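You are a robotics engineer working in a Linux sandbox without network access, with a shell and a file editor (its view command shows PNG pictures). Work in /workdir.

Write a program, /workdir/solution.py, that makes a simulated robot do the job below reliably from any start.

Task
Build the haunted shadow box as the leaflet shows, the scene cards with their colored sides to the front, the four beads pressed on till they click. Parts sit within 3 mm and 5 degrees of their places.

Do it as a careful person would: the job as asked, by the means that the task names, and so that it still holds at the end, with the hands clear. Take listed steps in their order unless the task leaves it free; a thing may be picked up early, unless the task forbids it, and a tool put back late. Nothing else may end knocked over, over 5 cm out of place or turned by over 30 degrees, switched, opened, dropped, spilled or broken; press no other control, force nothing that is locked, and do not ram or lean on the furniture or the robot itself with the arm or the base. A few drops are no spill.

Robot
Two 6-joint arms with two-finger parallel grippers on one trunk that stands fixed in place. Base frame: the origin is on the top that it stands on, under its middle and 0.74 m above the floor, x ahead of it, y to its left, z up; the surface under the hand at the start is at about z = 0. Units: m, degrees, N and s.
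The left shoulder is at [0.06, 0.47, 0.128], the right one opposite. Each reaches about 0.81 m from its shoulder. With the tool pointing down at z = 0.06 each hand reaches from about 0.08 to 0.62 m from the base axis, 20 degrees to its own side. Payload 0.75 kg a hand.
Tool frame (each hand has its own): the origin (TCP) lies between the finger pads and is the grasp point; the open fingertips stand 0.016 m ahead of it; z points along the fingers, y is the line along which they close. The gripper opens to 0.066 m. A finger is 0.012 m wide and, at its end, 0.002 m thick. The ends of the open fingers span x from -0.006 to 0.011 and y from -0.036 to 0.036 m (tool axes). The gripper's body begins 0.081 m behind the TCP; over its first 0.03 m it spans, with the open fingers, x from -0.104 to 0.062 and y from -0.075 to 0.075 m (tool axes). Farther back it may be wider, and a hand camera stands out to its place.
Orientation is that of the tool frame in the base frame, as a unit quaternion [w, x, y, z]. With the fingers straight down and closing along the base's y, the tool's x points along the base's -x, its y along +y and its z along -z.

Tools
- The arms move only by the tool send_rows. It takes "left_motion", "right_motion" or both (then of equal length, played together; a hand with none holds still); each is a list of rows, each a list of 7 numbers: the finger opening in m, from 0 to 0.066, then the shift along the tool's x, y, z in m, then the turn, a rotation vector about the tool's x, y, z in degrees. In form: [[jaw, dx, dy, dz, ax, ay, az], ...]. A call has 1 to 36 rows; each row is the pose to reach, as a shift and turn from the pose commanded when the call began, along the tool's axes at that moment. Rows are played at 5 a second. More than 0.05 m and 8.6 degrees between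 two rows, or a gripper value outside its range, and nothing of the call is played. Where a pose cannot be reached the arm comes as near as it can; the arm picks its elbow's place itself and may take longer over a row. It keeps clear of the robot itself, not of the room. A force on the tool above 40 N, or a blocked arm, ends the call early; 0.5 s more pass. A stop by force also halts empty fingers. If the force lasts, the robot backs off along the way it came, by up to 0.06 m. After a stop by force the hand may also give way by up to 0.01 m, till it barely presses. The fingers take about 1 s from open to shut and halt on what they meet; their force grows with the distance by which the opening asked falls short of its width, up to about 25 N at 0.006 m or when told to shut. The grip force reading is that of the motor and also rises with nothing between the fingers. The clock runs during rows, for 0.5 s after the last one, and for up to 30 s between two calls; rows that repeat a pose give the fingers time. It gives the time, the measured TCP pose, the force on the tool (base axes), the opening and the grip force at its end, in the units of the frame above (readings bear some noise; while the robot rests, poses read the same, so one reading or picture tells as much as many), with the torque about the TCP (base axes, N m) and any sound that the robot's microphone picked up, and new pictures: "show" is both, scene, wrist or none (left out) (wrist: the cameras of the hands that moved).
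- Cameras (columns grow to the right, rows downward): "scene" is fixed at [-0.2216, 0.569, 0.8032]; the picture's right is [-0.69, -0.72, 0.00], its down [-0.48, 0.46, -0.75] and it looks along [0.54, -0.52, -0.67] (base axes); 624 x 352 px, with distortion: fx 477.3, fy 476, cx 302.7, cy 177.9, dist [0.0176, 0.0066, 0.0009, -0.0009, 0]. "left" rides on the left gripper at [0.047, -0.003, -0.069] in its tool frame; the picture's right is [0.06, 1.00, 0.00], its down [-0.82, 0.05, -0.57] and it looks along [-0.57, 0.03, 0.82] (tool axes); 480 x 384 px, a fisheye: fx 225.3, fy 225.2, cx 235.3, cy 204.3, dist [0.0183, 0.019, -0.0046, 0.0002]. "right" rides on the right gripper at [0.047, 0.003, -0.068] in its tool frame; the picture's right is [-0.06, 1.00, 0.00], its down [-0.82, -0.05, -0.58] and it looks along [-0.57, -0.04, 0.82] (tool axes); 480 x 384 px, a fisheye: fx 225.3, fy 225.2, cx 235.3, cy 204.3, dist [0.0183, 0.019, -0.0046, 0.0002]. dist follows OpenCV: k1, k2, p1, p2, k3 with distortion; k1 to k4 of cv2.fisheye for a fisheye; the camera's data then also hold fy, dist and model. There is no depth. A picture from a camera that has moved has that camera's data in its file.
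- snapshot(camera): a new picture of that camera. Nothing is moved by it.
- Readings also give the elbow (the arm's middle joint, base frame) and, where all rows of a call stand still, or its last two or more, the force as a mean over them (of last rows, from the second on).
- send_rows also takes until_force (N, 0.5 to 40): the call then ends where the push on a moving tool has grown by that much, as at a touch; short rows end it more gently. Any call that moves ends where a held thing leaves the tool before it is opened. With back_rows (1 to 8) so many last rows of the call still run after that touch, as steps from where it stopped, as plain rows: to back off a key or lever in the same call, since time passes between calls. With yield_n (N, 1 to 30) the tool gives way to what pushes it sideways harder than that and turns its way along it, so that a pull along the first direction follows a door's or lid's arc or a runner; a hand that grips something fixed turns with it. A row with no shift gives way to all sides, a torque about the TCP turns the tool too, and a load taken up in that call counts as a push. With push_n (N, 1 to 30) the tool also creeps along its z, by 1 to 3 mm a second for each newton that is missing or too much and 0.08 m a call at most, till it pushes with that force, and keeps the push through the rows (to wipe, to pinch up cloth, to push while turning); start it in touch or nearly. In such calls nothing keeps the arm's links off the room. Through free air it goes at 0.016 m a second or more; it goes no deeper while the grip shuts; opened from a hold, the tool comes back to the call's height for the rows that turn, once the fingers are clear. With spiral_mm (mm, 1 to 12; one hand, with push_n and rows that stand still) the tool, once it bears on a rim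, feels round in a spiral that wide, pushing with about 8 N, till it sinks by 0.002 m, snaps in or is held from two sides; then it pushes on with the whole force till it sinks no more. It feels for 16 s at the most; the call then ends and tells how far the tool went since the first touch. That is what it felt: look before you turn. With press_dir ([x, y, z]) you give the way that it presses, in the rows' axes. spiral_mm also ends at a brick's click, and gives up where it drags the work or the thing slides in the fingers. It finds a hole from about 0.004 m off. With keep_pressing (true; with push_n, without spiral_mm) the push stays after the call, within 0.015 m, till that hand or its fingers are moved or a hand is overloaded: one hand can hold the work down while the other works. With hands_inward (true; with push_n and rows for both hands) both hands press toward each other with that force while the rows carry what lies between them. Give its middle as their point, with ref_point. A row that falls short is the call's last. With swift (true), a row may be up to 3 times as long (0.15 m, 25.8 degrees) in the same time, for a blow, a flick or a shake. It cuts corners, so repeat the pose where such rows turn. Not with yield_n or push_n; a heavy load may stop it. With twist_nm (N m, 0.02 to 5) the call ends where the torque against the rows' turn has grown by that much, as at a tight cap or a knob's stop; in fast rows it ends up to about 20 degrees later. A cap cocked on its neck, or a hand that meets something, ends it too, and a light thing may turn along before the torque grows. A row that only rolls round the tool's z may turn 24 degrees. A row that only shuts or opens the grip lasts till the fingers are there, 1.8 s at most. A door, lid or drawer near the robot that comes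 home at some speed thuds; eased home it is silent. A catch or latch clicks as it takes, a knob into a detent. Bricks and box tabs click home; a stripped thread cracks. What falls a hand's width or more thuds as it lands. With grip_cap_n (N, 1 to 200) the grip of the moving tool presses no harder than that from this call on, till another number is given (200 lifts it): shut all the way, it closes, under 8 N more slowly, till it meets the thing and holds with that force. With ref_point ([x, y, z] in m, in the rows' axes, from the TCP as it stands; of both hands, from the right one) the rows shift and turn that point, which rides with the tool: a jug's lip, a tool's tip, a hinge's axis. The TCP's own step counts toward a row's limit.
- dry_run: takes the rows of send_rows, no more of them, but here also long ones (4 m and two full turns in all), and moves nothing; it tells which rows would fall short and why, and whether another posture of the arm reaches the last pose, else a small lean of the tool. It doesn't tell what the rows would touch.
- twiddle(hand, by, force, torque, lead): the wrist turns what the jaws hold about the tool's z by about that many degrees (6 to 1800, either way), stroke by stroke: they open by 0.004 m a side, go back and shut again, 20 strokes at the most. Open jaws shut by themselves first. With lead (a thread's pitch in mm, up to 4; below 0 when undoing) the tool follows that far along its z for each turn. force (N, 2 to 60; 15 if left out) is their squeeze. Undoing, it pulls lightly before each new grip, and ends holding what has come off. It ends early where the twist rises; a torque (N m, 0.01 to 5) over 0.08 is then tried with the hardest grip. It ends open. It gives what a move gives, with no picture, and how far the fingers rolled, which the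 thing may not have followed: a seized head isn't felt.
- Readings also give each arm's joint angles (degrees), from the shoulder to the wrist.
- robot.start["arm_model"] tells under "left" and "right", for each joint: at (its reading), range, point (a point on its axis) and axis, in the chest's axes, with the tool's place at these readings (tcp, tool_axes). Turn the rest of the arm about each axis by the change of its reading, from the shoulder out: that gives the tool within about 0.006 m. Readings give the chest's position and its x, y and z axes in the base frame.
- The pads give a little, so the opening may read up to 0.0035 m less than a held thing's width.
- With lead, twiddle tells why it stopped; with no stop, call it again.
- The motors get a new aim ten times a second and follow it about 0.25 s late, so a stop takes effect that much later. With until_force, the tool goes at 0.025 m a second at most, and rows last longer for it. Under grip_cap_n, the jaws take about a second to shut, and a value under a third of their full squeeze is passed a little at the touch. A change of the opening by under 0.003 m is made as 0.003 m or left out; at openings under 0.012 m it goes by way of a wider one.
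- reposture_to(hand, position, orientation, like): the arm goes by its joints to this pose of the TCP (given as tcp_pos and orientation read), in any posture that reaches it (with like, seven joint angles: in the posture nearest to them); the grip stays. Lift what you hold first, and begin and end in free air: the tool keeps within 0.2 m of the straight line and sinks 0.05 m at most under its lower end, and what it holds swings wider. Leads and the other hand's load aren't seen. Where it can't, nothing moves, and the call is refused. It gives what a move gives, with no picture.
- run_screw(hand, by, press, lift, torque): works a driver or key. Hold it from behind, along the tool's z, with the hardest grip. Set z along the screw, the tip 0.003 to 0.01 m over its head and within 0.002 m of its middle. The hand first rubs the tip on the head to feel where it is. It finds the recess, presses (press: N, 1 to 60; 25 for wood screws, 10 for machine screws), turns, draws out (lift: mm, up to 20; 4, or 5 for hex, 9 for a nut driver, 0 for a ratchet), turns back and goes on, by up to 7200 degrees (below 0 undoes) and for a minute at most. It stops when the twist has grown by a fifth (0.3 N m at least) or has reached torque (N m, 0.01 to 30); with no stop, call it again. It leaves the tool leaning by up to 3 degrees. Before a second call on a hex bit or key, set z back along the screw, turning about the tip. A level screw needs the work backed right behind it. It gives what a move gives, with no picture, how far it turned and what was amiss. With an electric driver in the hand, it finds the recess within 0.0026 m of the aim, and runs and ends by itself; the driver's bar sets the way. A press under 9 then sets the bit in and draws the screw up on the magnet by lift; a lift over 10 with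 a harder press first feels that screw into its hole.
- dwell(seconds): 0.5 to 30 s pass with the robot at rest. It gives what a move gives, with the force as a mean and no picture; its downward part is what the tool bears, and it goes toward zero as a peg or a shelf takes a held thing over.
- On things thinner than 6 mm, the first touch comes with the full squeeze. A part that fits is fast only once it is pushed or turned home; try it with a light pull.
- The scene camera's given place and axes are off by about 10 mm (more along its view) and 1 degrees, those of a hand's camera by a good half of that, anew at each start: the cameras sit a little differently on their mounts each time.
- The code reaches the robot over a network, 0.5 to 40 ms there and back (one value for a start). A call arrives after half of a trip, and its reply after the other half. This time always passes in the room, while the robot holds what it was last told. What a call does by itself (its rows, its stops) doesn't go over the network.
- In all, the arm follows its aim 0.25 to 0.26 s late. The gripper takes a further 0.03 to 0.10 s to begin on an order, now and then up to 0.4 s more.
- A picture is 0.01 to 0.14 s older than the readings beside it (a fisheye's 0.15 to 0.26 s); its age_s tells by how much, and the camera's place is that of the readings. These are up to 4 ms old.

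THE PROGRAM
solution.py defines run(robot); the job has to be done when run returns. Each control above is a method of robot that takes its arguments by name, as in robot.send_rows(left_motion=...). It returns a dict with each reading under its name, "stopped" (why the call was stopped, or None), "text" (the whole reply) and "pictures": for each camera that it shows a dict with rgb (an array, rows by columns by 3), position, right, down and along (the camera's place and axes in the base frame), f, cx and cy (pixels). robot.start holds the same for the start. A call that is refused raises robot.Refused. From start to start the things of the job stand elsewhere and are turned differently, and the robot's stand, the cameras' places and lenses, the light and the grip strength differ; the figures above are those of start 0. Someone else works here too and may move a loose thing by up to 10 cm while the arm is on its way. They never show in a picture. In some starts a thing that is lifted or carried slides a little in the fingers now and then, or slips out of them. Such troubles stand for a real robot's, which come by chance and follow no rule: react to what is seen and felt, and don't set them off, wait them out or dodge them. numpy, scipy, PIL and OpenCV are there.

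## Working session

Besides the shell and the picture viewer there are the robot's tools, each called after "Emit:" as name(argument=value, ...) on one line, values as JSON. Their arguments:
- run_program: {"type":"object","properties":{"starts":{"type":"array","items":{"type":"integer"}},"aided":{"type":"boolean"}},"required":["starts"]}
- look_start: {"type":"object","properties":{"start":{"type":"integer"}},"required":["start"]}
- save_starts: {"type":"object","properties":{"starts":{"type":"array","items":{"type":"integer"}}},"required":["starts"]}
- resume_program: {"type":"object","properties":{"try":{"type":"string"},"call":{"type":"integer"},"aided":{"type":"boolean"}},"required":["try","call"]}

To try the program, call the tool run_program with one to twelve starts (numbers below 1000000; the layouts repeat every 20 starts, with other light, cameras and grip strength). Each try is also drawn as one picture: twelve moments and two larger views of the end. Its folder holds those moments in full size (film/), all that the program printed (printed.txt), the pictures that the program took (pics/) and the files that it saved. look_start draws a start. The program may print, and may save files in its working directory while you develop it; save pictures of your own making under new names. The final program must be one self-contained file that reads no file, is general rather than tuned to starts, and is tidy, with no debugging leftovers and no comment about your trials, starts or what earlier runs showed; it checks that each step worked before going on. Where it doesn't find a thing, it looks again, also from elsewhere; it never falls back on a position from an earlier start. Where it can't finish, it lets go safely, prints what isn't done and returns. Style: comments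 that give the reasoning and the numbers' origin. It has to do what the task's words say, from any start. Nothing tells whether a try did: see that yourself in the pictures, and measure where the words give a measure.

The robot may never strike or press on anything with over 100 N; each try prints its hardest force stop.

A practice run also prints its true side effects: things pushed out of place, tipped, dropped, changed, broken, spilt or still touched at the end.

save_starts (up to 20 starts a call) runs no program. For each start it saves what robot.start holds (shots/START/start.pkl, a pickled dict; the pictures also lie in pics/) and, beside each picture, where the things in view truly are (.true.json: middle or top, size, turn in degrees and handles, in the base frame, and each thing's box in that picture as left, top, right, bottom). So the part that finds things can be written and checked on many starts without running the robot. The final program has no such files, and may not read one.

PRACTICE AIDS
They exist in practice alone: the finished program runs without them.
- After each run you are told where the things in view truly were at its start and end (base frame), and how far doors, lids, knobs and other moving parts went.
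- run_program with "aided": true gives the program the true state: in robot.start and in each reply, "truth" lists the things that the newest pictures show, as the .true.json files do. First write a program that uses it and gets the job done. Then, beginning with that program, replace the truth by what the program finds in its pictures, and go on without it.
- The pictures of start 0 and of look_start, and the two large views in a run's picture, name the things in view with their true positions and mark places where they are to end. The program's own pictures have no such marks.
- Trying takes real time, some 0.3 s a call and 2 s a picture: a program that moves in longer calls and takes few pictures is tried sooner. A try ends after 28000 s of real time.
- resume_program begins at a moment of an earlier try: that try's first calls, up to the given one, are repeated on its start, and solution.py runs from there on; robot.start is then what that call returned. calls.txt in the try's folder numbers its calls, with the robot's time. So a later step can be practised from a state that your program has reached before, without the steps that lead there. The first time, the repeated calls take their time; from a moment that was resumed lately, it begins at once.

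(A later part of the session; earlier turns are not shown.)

```bash
cd /workdir && wc -l dev/[a-h]_*.py && cat dev/sum.sh && sh dev/sum.sh 022 40 | cut -c1-220
```

```text
    49 dev/a_geom.py
   148 dev/b_shape.py
   181 dev/c_parts.py
   387 dev/d_vision.py
   297 dev/e_arm.py
   364 dev/f_world.py
   273 dev/g_plan.py
   492 dev/h_job.py
  2191 total
for d in /workdir/runs/$1_start*; do echo "== $(basename $d) snaps: $(grep -c -i 'heard.*snap' $d/dbg.txt) hovers $(grep -c ^hover $d/dbg.txt)"; grep -v "^  \[\|^      \|^grip\|^hover\|^probe\|^seen\|^end\|^press\|^checkpoint\|^=====\|^rocked\|^slid\|^dbg\|^STEP pick [a-z ]*\[[0-9]*\] pic [0-9]*  $" $d/dbg.txt | cut -c1-150 | grep -v -i "heard.*snap" | head -${2:-16}; done
== 022_start0 snaps: 0 hovers 4
DROP candle row 20 of 22
[36] send_rows: dropped it (practice) | right joints allow a turn about the tool's z of: [50.0, -290.0] heard: thud 
candle: the right arm dropped it (practice)
STEP find candle [38] pic 13  
STEP pick candle [49] pic 17 [('battery candle', array([386., -49.,  44.]), array([36., 36., 44.]), 175.0), ('battery candle', array([ 432., -406.,   
DROP pumpkin row 2 of 12
[83] send_rows: dropped it (practice) | right joints allow a turn about the tool's z of: [230.0, -110.0] 
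pumpkin: the right arm dropped it (practice)
STEP find pumpkin [85] pic 25  
STEP pick pumpkin [96] pic 29 [('pumpkin figure', array([ 238., -233.,   30.]), array([39.,  4., 48.]), -82.0)] [ 240. -232.   30.]
DROP ghost row 10 of 19
[138] send_rows: dropped it (practice) | right joints allow a turn about the tool's z of: [240.0, -100.0] heard: thud 
ghost: the right arm dropped it (practice)
STEP find ghost [140] pic 40  
STEP pick ghost [171] pic 55 [('ghost figure', array([ 298., -141.,   24.]), array([39.,  4., 54.]), 144.0)] [ 34. -54.   3.]
ghost: the ghost is not where it was
STEP find ghost [174] pic 56  
STEP pick ghost [208] pic 71 [('ghost figure', array([ 298., -141.,   24.]), array([39.,  4., 54.]), 144.0)] [-42.  -0.  28.]
ghost: there is no way to take the ghost
STEP find ghost [208] pic 71  
ghost: the ghost cannot be found
STEP find ghost [306] pic 116  
STEP pick ghost [405] pic 161 [('ghost figure', array([ 298., -141.,   24.]), array([39.,  4., 54.]), 144.0)] [241. 104.  -1.]
ghost: there is no way to take the ghost
STEP find ghost [405] pic 161  
[448] send_rows: None | left hand out of reach, approached as far as the arm can: row 7 (row 7: the arm would meet the robot's body; short by 0.006 m 
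STEP pick ghost [465] pic 188 [('ghost figure', array([ 298., -141.,   24.]), array([39.,  4., 54.]), 144.0)] [233. -26.  13.]
ghost: there is no way to take the ghost
STEP find ghost [465] pic 188  
[479] send_rows: stopped in row 14 (left hand): the force on the tool passed its limit at 41 N (the readings are from after the stop); the commanded p
ghost: the left arm stopped in row 14 (left hand): the force on the tool passed its limit at 41 N (the readings are from after the stop); the commande
STEP find ghost [480] pic 192  
STEP pick ghost [529] pic 213 [('ghost figure', array([ 298., -141.,   24.]), array([39.,  4., 54.]), 144.0)] [279. 141.  51.]
ghost: there is no way to take the ghost
STEP find ghost [529] pic 213  
STEP pick ghost [537] pic 217 [('ghost figure', array([ 298., -141.,   24.]), array([39.,  4., 54.]), 144.0)] [239. 100.   7.]
ghost: there is no way to take the ghost
STEP find ghost [537] pic 217  
STEP pick ghost [545] pic 221 [('ghost figure', array([ 298., -141.,   24.]), array([39.,  4., 54.]), 144.0)] [269. 100.  20.]
ghost: there is no way to take the ghost
== 022_start1 snaps: 0 hovers 3
DROP ghost row 18 of 20
[94] send_rows: dropped it (practice) | right joints allow a turn about the tool's z of: [200.0, -150.0] heard: thud 
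ghost: the right arm dropped it (practice)
STEP find ghost [96] pic 31  
STEP pick ghost [145] pic 52 [('ghost figure', array([201.,  -3.,   2.]), array([39.,  4., 54.]), -94.0)] [246.  25.  10.]
ghost: there is no way to take the ghost
STEP find ghost [145] pic 52  
STEP pick ghost [153] pic 56 [('ghost figure', array([201.,  -3.,   2.]), array([39.,  4., 54.]), -94.0)] [380. 116.   6.]
ghost: there is no way to take the ghost
STEP find ghost [153] pic 56  
STEP pick ghost [161] pic 60 [('ghost figure', array([201.,  -3.,   2.]), array([39.,  4., 54.]), -94.0)] [430. 200.  37.]
ghost: there is no way to take the ghost
STEP find ghost [161] pic 60  
STEP pick ghost [169] pic 64 [('ghost figure', array([201.,  -3.,   2.]), array([39.,  4., 54.]), -94.0)] [321. 212.  32.]
ghost: there is no way to take the ghost
STEP find ghost [169] pic 64  
STEP pick ghost [194] pic 76 [('ghost figure', array([201.,  -3.,   2.]), array([39.,  4., 54.]), -94.0)] [276. 236.  40.]
ghost: there is no way to take the ghost
STEP find ghost [194] pic 76  
[202] send_rows: None | left hand out of reach, approached as far as the arm can: row 20 (row 20: the arm would meet the robot's body; short by 0.013 
STEP pick ghost [215] pic 86 [('ghost figure', array([201.,  -3.,   2.]), array([39.,  4., 54.]), -94.0)] [238. 558.   1.]
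ghost: there is no way to take the ghost
STEP find ghost [215] pic 86  
[234] send_rows: None | left hand out of reach, approached as far as the arm can: row 10 (row 10: the arm would meet the robot's body; short by 0.015 
STEP pick ghost [237] pic 97 [('ghost figure', array([201.,  -3.,   2.]), array([39.,  4., 54.]), -94.0)] [177. 556.  -8.]
ghost: there is no way to take the ghost
STEP find ghost [237] pic 97  
STEP pick ghost [245] pic 101 [('ghost figure', array([201.,  -3.,   2.]), array([39.,  4., 54.]), -94.0)] [273. 557.   0.]
ghost: there is no way to take the ghost
STEP find ghost [245] pic 101  
STEP pick ghost [257] pic 107 [('ghost figure', array([201.,  -3.,   2.]), array([39.,  4., 54.]), -94.0)] [435. 554.  -4.]
ghost: there is no way to take the ghost
FAILED ghost: given up
DROP cat row 8 of 12
[268] send_rows: dropped it (practice) | right joints allow a turn about the tool's z of: [260.0, -80.0] heard: thud 
cat: the right arm dropped it (practice)
STEP find cat [270] pic 109  
STEP pick cat [281] pic 113 [('cat figure', array([ 239., -139.,   23.]), array([30.,  4., 58.]), 83.0)] [ 352. -134.    3.]
cat: there is no way to take the cat
STEP find cat [281] pic 113  
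== 022_start2 snaps: 0 hovers 3
DROP candle row 6 of 19
[34] send_rows: dropped it (practice) | right joints allow a turn about the tool's z of: [130.0, -210.0] heard: thud 
candle: the right arm dropped it (practice)
STEP find candle [36] pic 13  
STEP pick candle [72] pic 29 [('battery candle', array([ 342., -376.,   45.]), array([36., 36., 44.]), -111.0), ('battery candle', array([ 403., -424.
DROP cat row 11 of 18
[168] send_rows: dropped it (practice) | right joints allow a turn about the tool's z of: [260.0, -80.0] heard: thud 
cat: the right arm dropped it (practice)
STEP find cat [170] pic 58  
STEP pick cat [181] pic 62 [('cat figure', array([ 180., -187.,   11.]), array([30.,  4., 58.]), 143.0)] [ 243. -134.    5.]
cat: there is no way to take the cat
STEP find cat [181] pic 62  
STEP pick cat [189] pic 66 [('cat figure', array([ 180., -187.,   11.]), array([30.,  4., 58.]), 143.0)] [ 276. -138.    7.]
cat: there is no way to take the cat
STEP find cat [189] pic 66  
STEP pick cat [197] pic 70 [('cat figure', array([ 180., -187.,   11.]), array([30.,  4., 58.]), 143.0)] [ 344. -139.   10.]
cat: there is no way to take the cat
STEP find cat [197] pic 70  
STEP pick cat [205] pic 74 [('cat figure', array([ 180., -187.,   11.]), array([30.,  4., 58.]), 143.0)] [ 311. -137.    6.]
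cat: there is no way to take the cat
STEP find cat [205] pic 74  
STEP pick cat [217] pic 80 [('cat figure', array([ 180., -187.,   11.]), array([30.,  4., 58.]), 143.0)] [ 283. -137.    7.]
cat: there is no way to take the cat
STEP find cat [217] pic 80  
STEP pick cat [225] pic 84 [('cat figure', array([ 180., -187.,   11.]), array([30.,  4., 58.]), 143.0)] [ 319. -137.   11.]
cat: there is no way to take the cat
STEP find cat [225] pic 84  
STEP pick cat [234] pic 88 [('cat figure', array([ 180., -187.,   11.]), array([30.,  4., 58.]), 143.0)] [ 224. -131.    1.]
cat: there is no way to take the cat
STEP find cat [234] pic 88  
STEP pick cat [242] pic 92 [('cat figure', array([ 180., -187.,   11.]), array([30.,  4., 58.]), 143.0)] [ 283. -137.    7.]
cat: there is no way to take the cat
STEP find cat [242] pic 92  
STEP pick cat [250] pic 96 [('cat figure', array([ 180., -187.,   11.]), array([30.,  4., 58.]), 143.0)] [ 244. -130.   -2.]
cat: there is no way to take the cat
FAILED cat: given up
Not done: cat
calls 251 pics 96 time 540.0 cpu 131.515988638
== 022_start3 snaps: 0 hovers 3
DROP pumpkin row 5 of 17
[57] send_rows: dropped it (practice) | right joints allow a turn about the tool's z of: [220.0, -130.0] heard: thud 
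pumpkin: the right arm dropped it (practice)
STEP find pumpkin [59] pic 21  
STEP pick pumpkin [70] pic 25 [('pumpkin figure', array([ 274., -179.,   43.]), array([39.,  4., 48.]), -88.0)] [ 272. -179.   43.]
DROP ghost row 15 of 22
[106] send_rows: dropped it (practice) | right joints allow a turn about the tool's z of: [220.0, -120.0] heard: thud 
ghost: the right arm dropped it (practice)
STEP find ghost [108] pic 35  
STEP pick ghost [131] pic 44 [('ghost figure', array([ 188., -129.,   15.]), array([39.,  4., 54.]), 7.0)] [184. -63.   5.]
ghost: there is no way to take the ghost
STEP find ghost [131] pic 44  
STEP pick ghost [182] pic 67 [('ghost figure', array([ 188., -129.,   15.]), array([39.,  4., 54.]), 7.0)] [236.  95.  21.]
ghost: there is no way to take the ghost
STEP find ghost [182] pic 67  
STEP pick ghost [190] pic 71 [('ghost figure', array([ 188., -129.,   15.]), array([39.,  4., 54.]), 7.0)] [366. 149.  24.]
ghost: there is no way to take the ghost
STEP find ghost [190] pic 71  
STEP pick ghost [198] pic 75 [('ghost figure', array([ 188., -129.,   15.]), array([39.,  4., 54.]), 7.0)] [292.  91.  15.]
ghost: there is no way to take the ghost
STEP find ghost [198] pic 75  
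STEP pick ghost [206] pic 79 [('ghost figure', array([ 188., -129.,   15.]), array([39.,  4., 54.]), 7.0)] [276. 168.  39.]
ghost: the ghost is not where it was
STEP find ghost [208] pic 80  
[228] send_rows: None | left hand out of reach, approached as far as the arm can: row 22 (row 22: the arm would meet the robot's body; short by 0.003 
[230] send_rows: None | left hand out of reach, approached as far as the arm can: row 4 (row 4: the arm would meet the robot's body; short by 0.015 m 
STEP pick ghost [241] pic 96 [('ghost figure', array([ 188., -129.,   15.]), array([39.,  4., 54.]), 7.0)] [276.  98.   7.]
ghost: there is no way to take the ghost
STEP find ghost [241] pic 96  
STEP pick ghost [249] pic 100 [('ghost figure', array([ 188., -129.,   15.]), array([39.,  4., 54.]), 7.0)] [352.  98.   4.]
ghost: there is no way to take the ghost
STEP find ghost [249] pic 100  
STEP pick ghost [257] pic 104 [('ghost figure', array([ 188., -129.,   15.]), array([39.,  4., 54.]), 7.0)] [309.  94.  18.]
ghost: there is no way to take the ghost
STEP find ghost [257] pic 104  
STEP pick ghost [265] pic 108 [('ghost figure', array([ 188., -129.,   15.]), array([39.,  4., 54.]), 7.0)] [274.  96.  10.]
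ghost: there is no way to take the ghost
FAILED ghost: given up
Not done: ghost
calls 290 pics 113 time 709.6 cpu 216.435249707
```

```bash
cd /workdir && cat dev/h_job.py
```

```text
from contextlib import suppress
from g_plan import *

# How far a part may have slid in the fingers (tool axes): a little, or a lot.
SLIDES = np.array([(5, 0.3, 5, 1.5, 7, 1.5), (9, 0.3, 9, 2, 35, 2)])


class Job:
    def __init__(self, robot):
        self.world = World(robot)
        self.plan = Planner(self.world)
        self.eyes, self.watch, self.to_do = [], None, list(self.world.parts)

    # ---- Moving about

    def travel(self, arm, goal, jaw=None, wary=False):
        """Go to joint readings by a free route. A wary arm looks whether the base still stands where it stood
        before it dips below the pins near it."""
        if jaw is not None:
            arm.jaw = jaw
        if arm.adrift:
            arm.anchor_command()
        path = self.plan.route(arm, goal)
        if path is None and self.plan.route(arm, goal, partner=False) is not None:
            self.park(arm.other)
            path = self.plan.route(arm, goal)
        if path is None:
            raise Setback(f"there is no free route for the {arm.name} arm")
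        arm.nudge, path = np.eye(4), np.vstack([arm.q, path])
        if wary:
            zone, hand = Hulls(box((-205, -200, 0), (205, 200, PIN_TOP + 5))).moved(self.world.base.local), arm.load()
            entry = next((k for k, q in enumerate(path) if arm.body(q, hand).gap(zone) < 0), 0)
            if entry > 2:
                self.go_along(arm, np.vstack([arm.q, self.plan.rows(arm, path[:entry])]))
                self.look([arm], self.world.base)
                path = np.vstack([arm.q, self.plan.rows(arm, path[entry - 1:])])
        self.go_along(arm, path)

    @staticmethod
    def go_along(arm, path):
        try:
            arm.follow(path[1:])
        except Setback:
            reached = np.abs(path - arm.q).max(1).argmin()
            arm.retreat = [arm.true_pose(q) for q in path[max(reached - 3, 0):max(reached, 1)][::-1]]
            raise

    def park(self, arm):
        goal = np.array([-20 * arm.side, -14, 95, 0, 90, np.clip(arm.q[5], -90, 90)])
        if np.abs(goal - arm.q)[:5].max() > 5:
            self.travel(arm, goal)

    def make_room(self, arm, qs, hand):
        """Park the other arm if it is in the way of these postures."""
        other = arm.other.body(arm.other.q, arm.other.load())
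        if min(arm.body(q, hand).gap(other) for q in qs) < SAFE_GAP:
            self.park(arm.other)

    @staticmethod
    def withdraw(arm):
        poses, arm.retreat = arm.retreat, []
        if poses:
            arm.move(*poses, step=9, free=False)

    # ---- Looking

    def survey(self):
        """Find the three boards. The different turns of the hands bring out the arms' flaws."""
        w, seen = self.world, []
        for arm, place, heading, lean, boards in (
                (w.left, (340, 230, 270), 0, 10, [w.rack]), (w.right, (330, -300, 260), 0, 5, [w.tray]),
                (w.right, (330, -300, 190), 60, 0, [w.tray]), (w.right, (320, -120, 230), 70, 10, [w.base]),
                (w.left, (320, 200, 220), -80, 0, [w.rack]), (w.left, (320, 30, 240), -40, 25, [w.base]),
                (w.left, (250, 130, 210), -120, 0, [w.base, w.rack]), (w.right, (250, -200, 200), -40, 0, [w.base, w.tray])):
            outward = turn(lean * unit(np.cross(place - arm.shoulder, Z)))
            goal = arm.solve(arm.leaning(pose(place, outward @ turn(heading * Z) @ DOWN)))
            self.make_room(arm, [goal], arm.hand_hulls(OPEN))
            self.travel(arm, goal, OPEN)
            views = w.views(arm)
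            seen += [board for board in boards if w.look(views, board)]
        for board in w.boards:
            if board not in seen:
                self.find_board(board)
        w.room = Hulls.join([room_hulls(), leaflet_hulls(min(w.rack.local[0, 3] + 155, w.tray.local[0, 3] + 170))])

    def overlook(self, point, eyes, size=120, ranges=(320,)):
        """A free hand's view from above of a place of that size, from another side than before."""
        points = point + np.array([(x, y, 0) for x in (-1, 0, 1) for y in (-1, 0, 1)]) * size / 2
        for arm in sorted((arm for arm in self.world.arms if not arm.held), key=lambda a: norm(a.shoulder - point)):
            self.park(arm.other)
            goal = self.plan.vantage(arm, points, [Hulls(box(point - size / 2, point + size / 2))], ranges, (45, 60, 80), eyes)
            if goal is not None:
                self.travel(arm, goal, OPEN)
                eyes.append(arm.camera.world()[:3, 3])
                return self.world.views(arm)
        return []

    def find_board(self, board):
        eyes, middle = [], board.local[:3, 3] + DECK * Z
        for aside in (0 * X, 0 * X, 70 * Y, -70 * Y, -70 * X):
            views = self.overlook(middle + aside, eyes)
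            fit = views and self.world.look(views, board)
            if fit and fit.support()[1] > 100:
                return
        raise Setback(f"the {board.name} cannot be found")

    def look(self, viewers, board=None, part=None, wider=()):
        """Look at a board and a part. If the board has moved, the plans that rest on it are off."""
        before = board and board.local
        fit = self.world.look(self.world.views(*viewers), board, part, wider)
        if fit is None:
            self.recover()
            self.find_board(board)
        if fit is None or board and norm(twist_of(inverse(before) @ board.local) * [1, 1, 1, 2, 2, 2]) > 7:
            raise Setback(f"the {board.name} has moved")
        return fit

    def shown(self, fit, part):
        return fit.support(part)[0] > 0.5 and colour_match(fit.views, part, self.world.scene) > 0.2

    def still(self, *arguments):
        """Such a view, fixed in the world so that it keeps its worth when the hand has gone on."""
        views = self.overlook(*arguments)
        for view in views:
            self.world.look([view])
            view.camera = Node("camera", view.camera.world())
        return views

    def find(self, part):
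        """Search for a part from high up, first round where it was last and then ever farther off, and make
        sure of each likely spot from near by."""
        w, last, checked = self.world, apply(part.world(), part.middle) * [1, 1, 0] + BOARD * Z, []
        part.parent, part.local = None, pose(last)
        try:
            for middle in [last] + [last + 190 * turn(angle * Z) @ X for angle in (180, 120, 240, 60, 300, 0)]:
                eyes, views = [], []
                for count in (2, 1) if middle is last else (2,):
                    views += [view for _ in range(count) for view in self.still(middle, eyes)]
                    spots = w.spots(views, part, middle, 150) if views else []
                    for spot in [s for s in spots if all(norm(s - c) > part.size / 2 for c in checked)][:2]:
                        ranges, sides = np.array([110, 150, 200]) + 0.6 * part.size, []
                        near = [view for _ in range(2) for view in self.still(spot, sides, part.size, ranges)]
                        if near and w.identify(near, part, spot):
                            return
                        checked.append(spot)
        finally:
            if part.lost:
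                part.local = pose(last - part.middle)
        raise Setback(f"the {part.name} cannot be found")

    def check_hold(self, arm, viewers, board):
        """See how the part sits in the fingers. True if it has slid."""
        part, before = arm.held, arm.pinch.local
        part.doubt = part.doubt + variances(IN_HAND / 3 + arm.grip.swivel / 2)
        fit = self.look(viewers, board, part, [variances(slide + 2 * arm.grip.swivel) for slide in SLIDES])
        if arm.opening < EMPTY or not self.shown(fit, part):
            raise Setback(f"the {part.name} is not seen in the fingers")
        part.doubt = fit.covariance[-6:, -6:]
        print("slid", twist_of(inverse(before) @ arm.pinch.local))
        return norm(twist_of(inverse(before) @ arm.pinch.local)) > 4

    def examine(self, arm):
        """Find out anew how a part sits in the fingers: up in free air, where the other hand sees all of it."""
        part, watcher = arm.held, arm.other
        goal = arm.solve(arm.leaning(pose((220, 120 * arm.side, 310), DOWN)))
        self.make_room(arm, [goal], arm.load())
        self.travel(arm, goal)
        arm.pinch.local, part.doubt = pose(PAD), variances(IN_HAND)
        points = apply(part.world(), part.shape.at[::len(part.shape.at) // 25])
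        goal = self.plan.vantage(watcher, points, [arm.body(arm.q, arm.load())], elevations=(-15, 0, 15, 30), taken=self.eyes)
        if goal is not None:
            self.travel(watcher, goal, OPEN)
        self.check_hold(arm, [watcher, arm], None)
        part.setbacks = 0

    # ---- Taking parts

    def close_on(self, arm, part, grip):
        """From in front of a part, go in and shut the fingers on it."""
        tool = part.world() @ grip.tool
        arm.retreat = [arm.here()]
        arm.move(back(tool, 25), step=12, jaw=grip.jaw, rest=2)
        arm.settle(back(tool, 25), PAD, within=1.0)
        arm.move(tool, step=7)
        arm.settle(tool, PAD, within=0.9, tries=3)
        if grip.sink:
            arm.press(back(tool, -grip.sink), PAD, 2 * tool[:3, 2])
        arm.set_jaw(0)
        print("grip", part.name, arm.opening, grip.width, arm.reply[arm.name + "_gripper_force"])
        # The pads give, so the opening reads up to 2 mm less than the part's width.
        if not -3 < arm.opening - grip.width < 1.5 or arm.opening < EMPTY:
            arm.set_jaw(grip.jaw)
            raise Setback(f"the fingers missed the {part.name}")
        # The fingers centre the part and turn it square to their pads.
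        slide = twist_of(inverse(pose(PAD)) @ inverse(arm.here()) @ tool @ pose(PAD)) * [1, 0, 1, 0.5, 1, 0]
        arm.pinch.local = pose(PAD) @ twist(slide)
        part.parent, part.local, part.doubt = arm.pinch, inverse(grip.tool @ pose(PAD)), variances(IN_HAND + grip.swivel)
        arm.held, arm.grip, arm.retreat, part.setbacks = part, grip, [], 0

    def stand_off(self, arm, tool):
        """Joint readings in front of a grip from which the open hand sees the part."""
        obstacles, hand = self.plan.obstacles(), arm.hand_hulls(OPEN)
        for distance in (60, 75, 90, 110):
            q = quick_joints(arm, back(tool, distance), 0)
            if q is not None and arm.body(q, hand).gap(obstacles) > 12:
                return q
        return arm.solve(back(tool, 60))

    def pick(self, part):
        _, arm, grip, _ = self.plan.first_grip(part)
        if grip is None:
            part.lost = True
            raise Setback(f"there is no way to take the {part.name}")
        tool = part.world() @ grip.tool
        goal = self.stand_off(arm, tool)
        self.make_room(arm, [goal, arm.solve(tool)], arm.hand_hulls(OPEN))
        self.travel(arm, goal, OPEN)
        before = part.local
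        if not self.shown(self.look([arm], part.parent, part, [9 * part.doubt]), part):
            part.local, part.lost = before, True
            raise Setback(f"the {part.name} is not where it was")
        way = self.plan.way_out(part)
        self.close_on(arm, part, grip)
        arm.move(way[1] @ inverse(way[0]) @ arm.here(), step=5, free=False)

    def hand_over(self, giver, at, grip):
        taker, part = giver.other, giver.held
        goal = giver.solve(at @ giver.grasp())
        self.make_room(giver, [goal], giver.load())
        self.travel(giver, goal)
        self.travel(taker, taker.solve(back(part.world() @ grip.tool, 70)), OPEN)
        if self.check_hold(giver, [taker, giver], None):
            raise Setback(f"the {part.name} has slid in the fingers")
        self.close_on(taker, part, grip)
        giver.held, giver.retreat = None, [back(giver.here(), 50)]
        giver.set_jaw(min(giver.grip.jaw + 6, OPEN))
        self.withdraw(giver)

    # ---- Seating parts

    def offset(self, part, angle=0):
        """Where the part's tip is from where it belongs, and how the part is turned, in the seat's axes."""
        seat = self.world.base.world() @ part.seat @ pose(part.tip, turn(angle * Z))
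        return twist_of(inverse(seat) @ part.world() @ pose(part.tip))

    def misfit(self, part):
        """How far the part is off its seat sideways and upward, and how far it is turned."""
        offset = min((self.offset(part, angle) for angle in part.turns), key=lambda o: abs(o[5]))
        return norm(offset[:2]), offset[2], norm(offset[3:5 if len(part.turns) > 1 else 6])

    def aim(self, arm, angle, shift, tilt=(0, 0, 0)):
        """The tool's pose that puts the held part's tip at a shift from where it belongs."""
        part = arm.held
        seat = self.world.base.world() @ part.seat @ pose(rotation=turn(angle * Z))
        return seat @ pose(part.tip + shift, turn(tilt)) @ pose(-part.tip) @ arm.grasp()

    def bring(self, arm):
        """Carry the held part to just over its seat, with the other hand's camera watching."""
        w, part, watcher = self.world, arm.held, arm.other
        _, angle, gate = self.plan.seating(arm, part, arm.grasp(), arm.grip.jaw)
        way = lambda k: self.plan.way_in(part, angle, gate)[k] @ arm.grasp()
        qs = [arm.solve(way(k)) for k in range(3)] + [arm.solve(back(way(2), 45))]
        bodies = [arm.body(q, arm.load()) for q in qs]
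        saved, arm.tool.local = arm.here(), way(1)
        low = part.shape.at[part.shape.at[:, 2] < part.tip[2] + 14]
        low = apply(part.world(), part.tip + (low - part.tip) * 1.1 - 3 * Z)[::max(1, len(low) // 30)]
        goal = self.plan.vantage(watcher, low, bodies, taken=self.eyes)
        arm.tool.local = saved
        self.make_room(arm, qs, arm.load())
        self.travel(arm, qs[0], wary=True)
        viewers = [arm]
        if goal is not None:
            self.travel(watcher, goal, OPEN, wary=True)
            viewers = [watcher, arm]
            self.eyes.append(watcher.camera.world()[:3, 3])
        if self.check_hold(arm, viewers, w.base):
            self.eyes = self.eyes[:-1]
            raise Setback(f"the {part.name} has slid in the fingers")
        arm.settle(way(0), apply(inverse(arm.grasp()), part.tip), within=1.2, tries=3)
        arm.retreat = [way(1), way(0)]
        arm.move(way(1), step=5)
        return angle, viewers

    def tap_in(self, arm, angle, viewers):
        """Lower the part past its rim. The arm scatters by about as much as a tenon has play, and a part that
        bears on the rim doesn't slide, so it is lifted and tried anew, on a spiral of places."""
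        part = arm.held
        for k in range(12):
            if k % 4 == 0 and (k or part.play < 1):
                arm.move(self.aim(arm, angle, (part.depth + 5) * Z), step=3, free=False)
                self.check_hold(arm, viewers, self.world.base)
            aside = 0.4 * np.sqrt(k) * turn(137.5 * k * Z) @ Y
            aim = lambda sunk, tilt=(0, 0, 0): self.aim(arm, angle, aside + (part.depth - sunk) * Z, tilt)
            sunk = lambda: part.depth - self.offset(part, angle)[2]
            arm.move(aim(-3), step=3, free=False)
            arm.settle(aim(-3), apply(inverse(arm.grasp()), part.tip), within=0.6 * part.play, tries=3)
            print("hover", self.offset(part, angle))
            arm.move(aim(4.5), step=2, free=False)
            print("probe", self.offset(part, angle))
            if 1 < sunk() < 3.2:
                # It has caught where the taper ends; rocking frees it.
                arm.move(aim(4.5, (1.5, 1, 0.7)), aim(5, (-1.5, -1, -0.7)), aim(5.5), step=3, free=False)
                print("rocked", self.offset(part, angle))
            if sunk() >= 3.2:
                return
        raise Setback(f"the {part.name} does not go in")

    def seat(self, arm):
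        w, part = self.world, arm.held
        angle, viewers = self.bring(arm)
        snaps = arm.snaps
        self.tap_in(arm, angle, viewers)
        # A part that catches turns in the fingers unfelt, so a long way down is begun with a look.
        for height in [part.depth - 10] * (part.depth - part.drop > 30) + [part.drop - 1] * 2:
            arm.move(self.aim(arm, angle, height * Z), step=5, free=False)
            self.check_hold(arm, viewers, w.base)
            aside, high, turned = self.misfit(part)
            print("seen", self.offset(part, angle))
            if aside > 2 + part.play or high > part.depth - 3.5 or turned > 5:
                raise Setback(f"the {part.name} has caught on the way in")
            if high < part.drop + 2.5:
                break
        arm.relax()
        arm.retreat = [back(arm.here(), 45)]
        arm.set_jaw(arm.grip.jaw)
        arm.held, part.parent, part.local, part.clicked = None, w.base, part.seat @ pose(rotation=turn(angle * Z)), arm.snaps > snaps
        self.withdraw(arm)
        self.check_seat(part, viewers)

    def check_seat(self, part, viewers):
        """Look at a part that has been let go, from elsewhere if these hands see too little of it."""
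        part.doubt, eyes = variances([0.7, 0.7, 1.5, 1, 1, 1]), []
        wider = [variances([2, 2, 3 + part.drop / 2, 3, 3, 2])]
        for _ in range(3):
            before = part.local
            fit = self.look(viewers, self.world.base, part, wider)
            print("end", self.offset(part), fit.support(part), colour_match(fit.views, part, self.world.scene))
            if self.shown(fit, part) and fit.support(part)[1] >= 12:
                self.watch = viewers[-1]
                return
            part.local, arm = before, viewers[0]
            eyes.append(arm.camera.world()[:3, 3])
            goal = self.plan.vantage(arm, apply(part.world(), part.shape.at[part.shape.at[:, 2] > 10][::3]),
                                     [arm.other.body(arm.other.q, arm.other.load())], taken=eyes)
            if goal is not None:
                self.travel(arm, goal, OPEN)
        part.lost = True
        raise Setback(f"the {part.name} is not in its place")

    def push_home(self, part):
        """Push on a part with the shut fingertips: a bead, harder each time, until it clicks."""
        arm, tool, point = self.plan.pusher(part, self.watch)
        over = lambda height: pose(height * Z) @ part.world() @ tool
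        goal = arm.solve(over(25))
        self.make_room(arm, [goal], arm.hand_hulls(OPEN))
        self.travel(arm, goal, 0)
        arm.retreat, snaps = [over(25)], arm.snaps
        arm.move(over(5), step=7)
        arm.settle(over(5), point, within=0.8, tries=3)
        home = over(-self.misfit(part)[1])
        arm.move(home, step=3, free=False)
        for force in (16, 23, 30) if isinstance(part, Bead) else (6,):
            arm.press(home, point, -force * Z)
            print("press", force, twist_of(inverse(home @ pose(point)) @ arm.here() @ pose(point)), arm.reply[arm.name + "_ft_force"])
            part.clicked = arm.snaps > snaps
            if part.clicked:
                break
        self.withdraw(arm)
        part.local = part.seat.copy()
        if not part.clicked:
            arm.set_jaw(OPEN)
            self.check_seat(part, [arm])

    # ---- The job

    def recover(self):
        """After a setback: notice a part that has left the fingers, and get the hands into free air."""
        for arm in self.world.arms:
            if arm.held:
                arm.set_jaw(0)
                arm.held.setbacks += 1
                if arm.opening < EMPTY:
                    arm.held.hang(None)
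                    arm.held.lost, arm.held = True, None
            self.withdraw(arm)

    def carry_on(self, arm):
        """Do the next thing for a part in the hand. After repeated setbacks, or before giving up on a grip,
        make sure that it is held as thought."""
        cost, change = self.plan.next_hand(arm)
        if arm.held.setbacks >= (2 if cost < np.inf else 1):
            self.examine(arm)
        elif cost == np.inf:
            self.set_down(arm)
        elif change:
            self.hand_over(arm, *change)
        else:
            self.seat(arm)

    def advance(self, part):
        """Do the next thing that a part needs. False if it needs nothing more."""
        arm = next((arm for arm in self.world.arms if arm.held is part), None)
        aside, high, turned = self.misfit(part)
        entered = part.parent is self.world.base and aside < 2.5 and turned < 4.5 and high < part.depth - 3
        if part.lost:
            self.find(part)
        elif arm:
            self.carry_on(arm)
        elif not entered or high > 2.3 and part.crown is None:
            self.pick(part)
        elif high > 2.3 and not isinstance(part, Bead) or isinstance(part, Bead) and not part.clicked:
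            self.push_home(part)
        else:
            part.local = part.seat.copy()
            return False
        return True

    def persist(self, name, step, *arguments):
        """Repeat a step until it has nothing left to do, and take stock after each setback."""
        troubled = False
        for _ in range(20):
            try:
                if troubled:
                    self.recover()
                troubled = False
                if not step(*arguments):
                    return
            except Setback as setback:
                print(f"{name}: {setback}")
                troubled = True
        raise Setback(f"{name}: given up")

    def prepare(self):
        for arm in self.world.arms:
            arm.anchor_command()
            arm.find_camera()
        self.persist("survey", self.survey)

    def install(self, part):
        self.eyes = []
        self.persist(part.name, self.advance, part)
        self.to_do.remove(part)

    def inspect(self):
        """Look the finished box over from well away, from the front and from behind, since later work may have
        disturbed a bead or a figure. The hands stay there."""
        w = self.world
        near = Hulls(box((-165, -160, 0), (165, 160, 240))).moved(w.base.local)
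        for arm, x in ((w.right, 90), (w.left, -90)):
            points = apply(w.base.local, [(x, y, 55) for y in range(-60, 61, 20)])
            goal = self.plan.vantage(arm, points, [near, arm.other.body(arm.other.q, arm.other.load())], (240, 280, 320), (30, 45))
            self.park(arm) if goal is None else self.travel(arm, goal, OPEN)
        fit = self.look(w.arms, w.base)
        self.to_do = [part for part in w.beads + w.figures if fit.support(part)[1] >= 20 and fit.support(part)[0] < 0.3]
        for part in list(self.to_do):
            part.lost = True
            self.install(part)

    def set_down(self, arm):
        """Let go of a part just over a free patch of the table."""
        tool = self.plan.resting_place(arm)
        self.travel(arm, arm.solve(pose(40 * Z) @ tool))
        arm.move(tool, step=5, free=False)
        arm.retreat = [back(tool, 45)]
        arm.set_jaw(arm.grip.jaw)
        arm.held.hang(None)
        arm.held.doubt, arm.held = variances(2 * IN_HAND), None
        self.withdraw(arm)

    def let_go(self):
        for arm in sorted(self.world.arms, key=lambda arm: arm.held is not None):
            if arm.held:
                self.set_down(arm)
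            self.park(arm)

    def build(self):
        self.prepare()
        for part in self.world.parts:
            self.install(part)
        self.persist("inspection", self.inspect)


def run(robot):
    job = Job(robot)
    try:
        job.build()
    except Setback as setback:
        print(setback)
        with suppress(Setback):
            job.recover()
            job.persist("letting go", job.let_go)
    print("Not done: " + ", ".join(part.name for part in job.to_do) if job.to_do else "The shadow box is built.")
```

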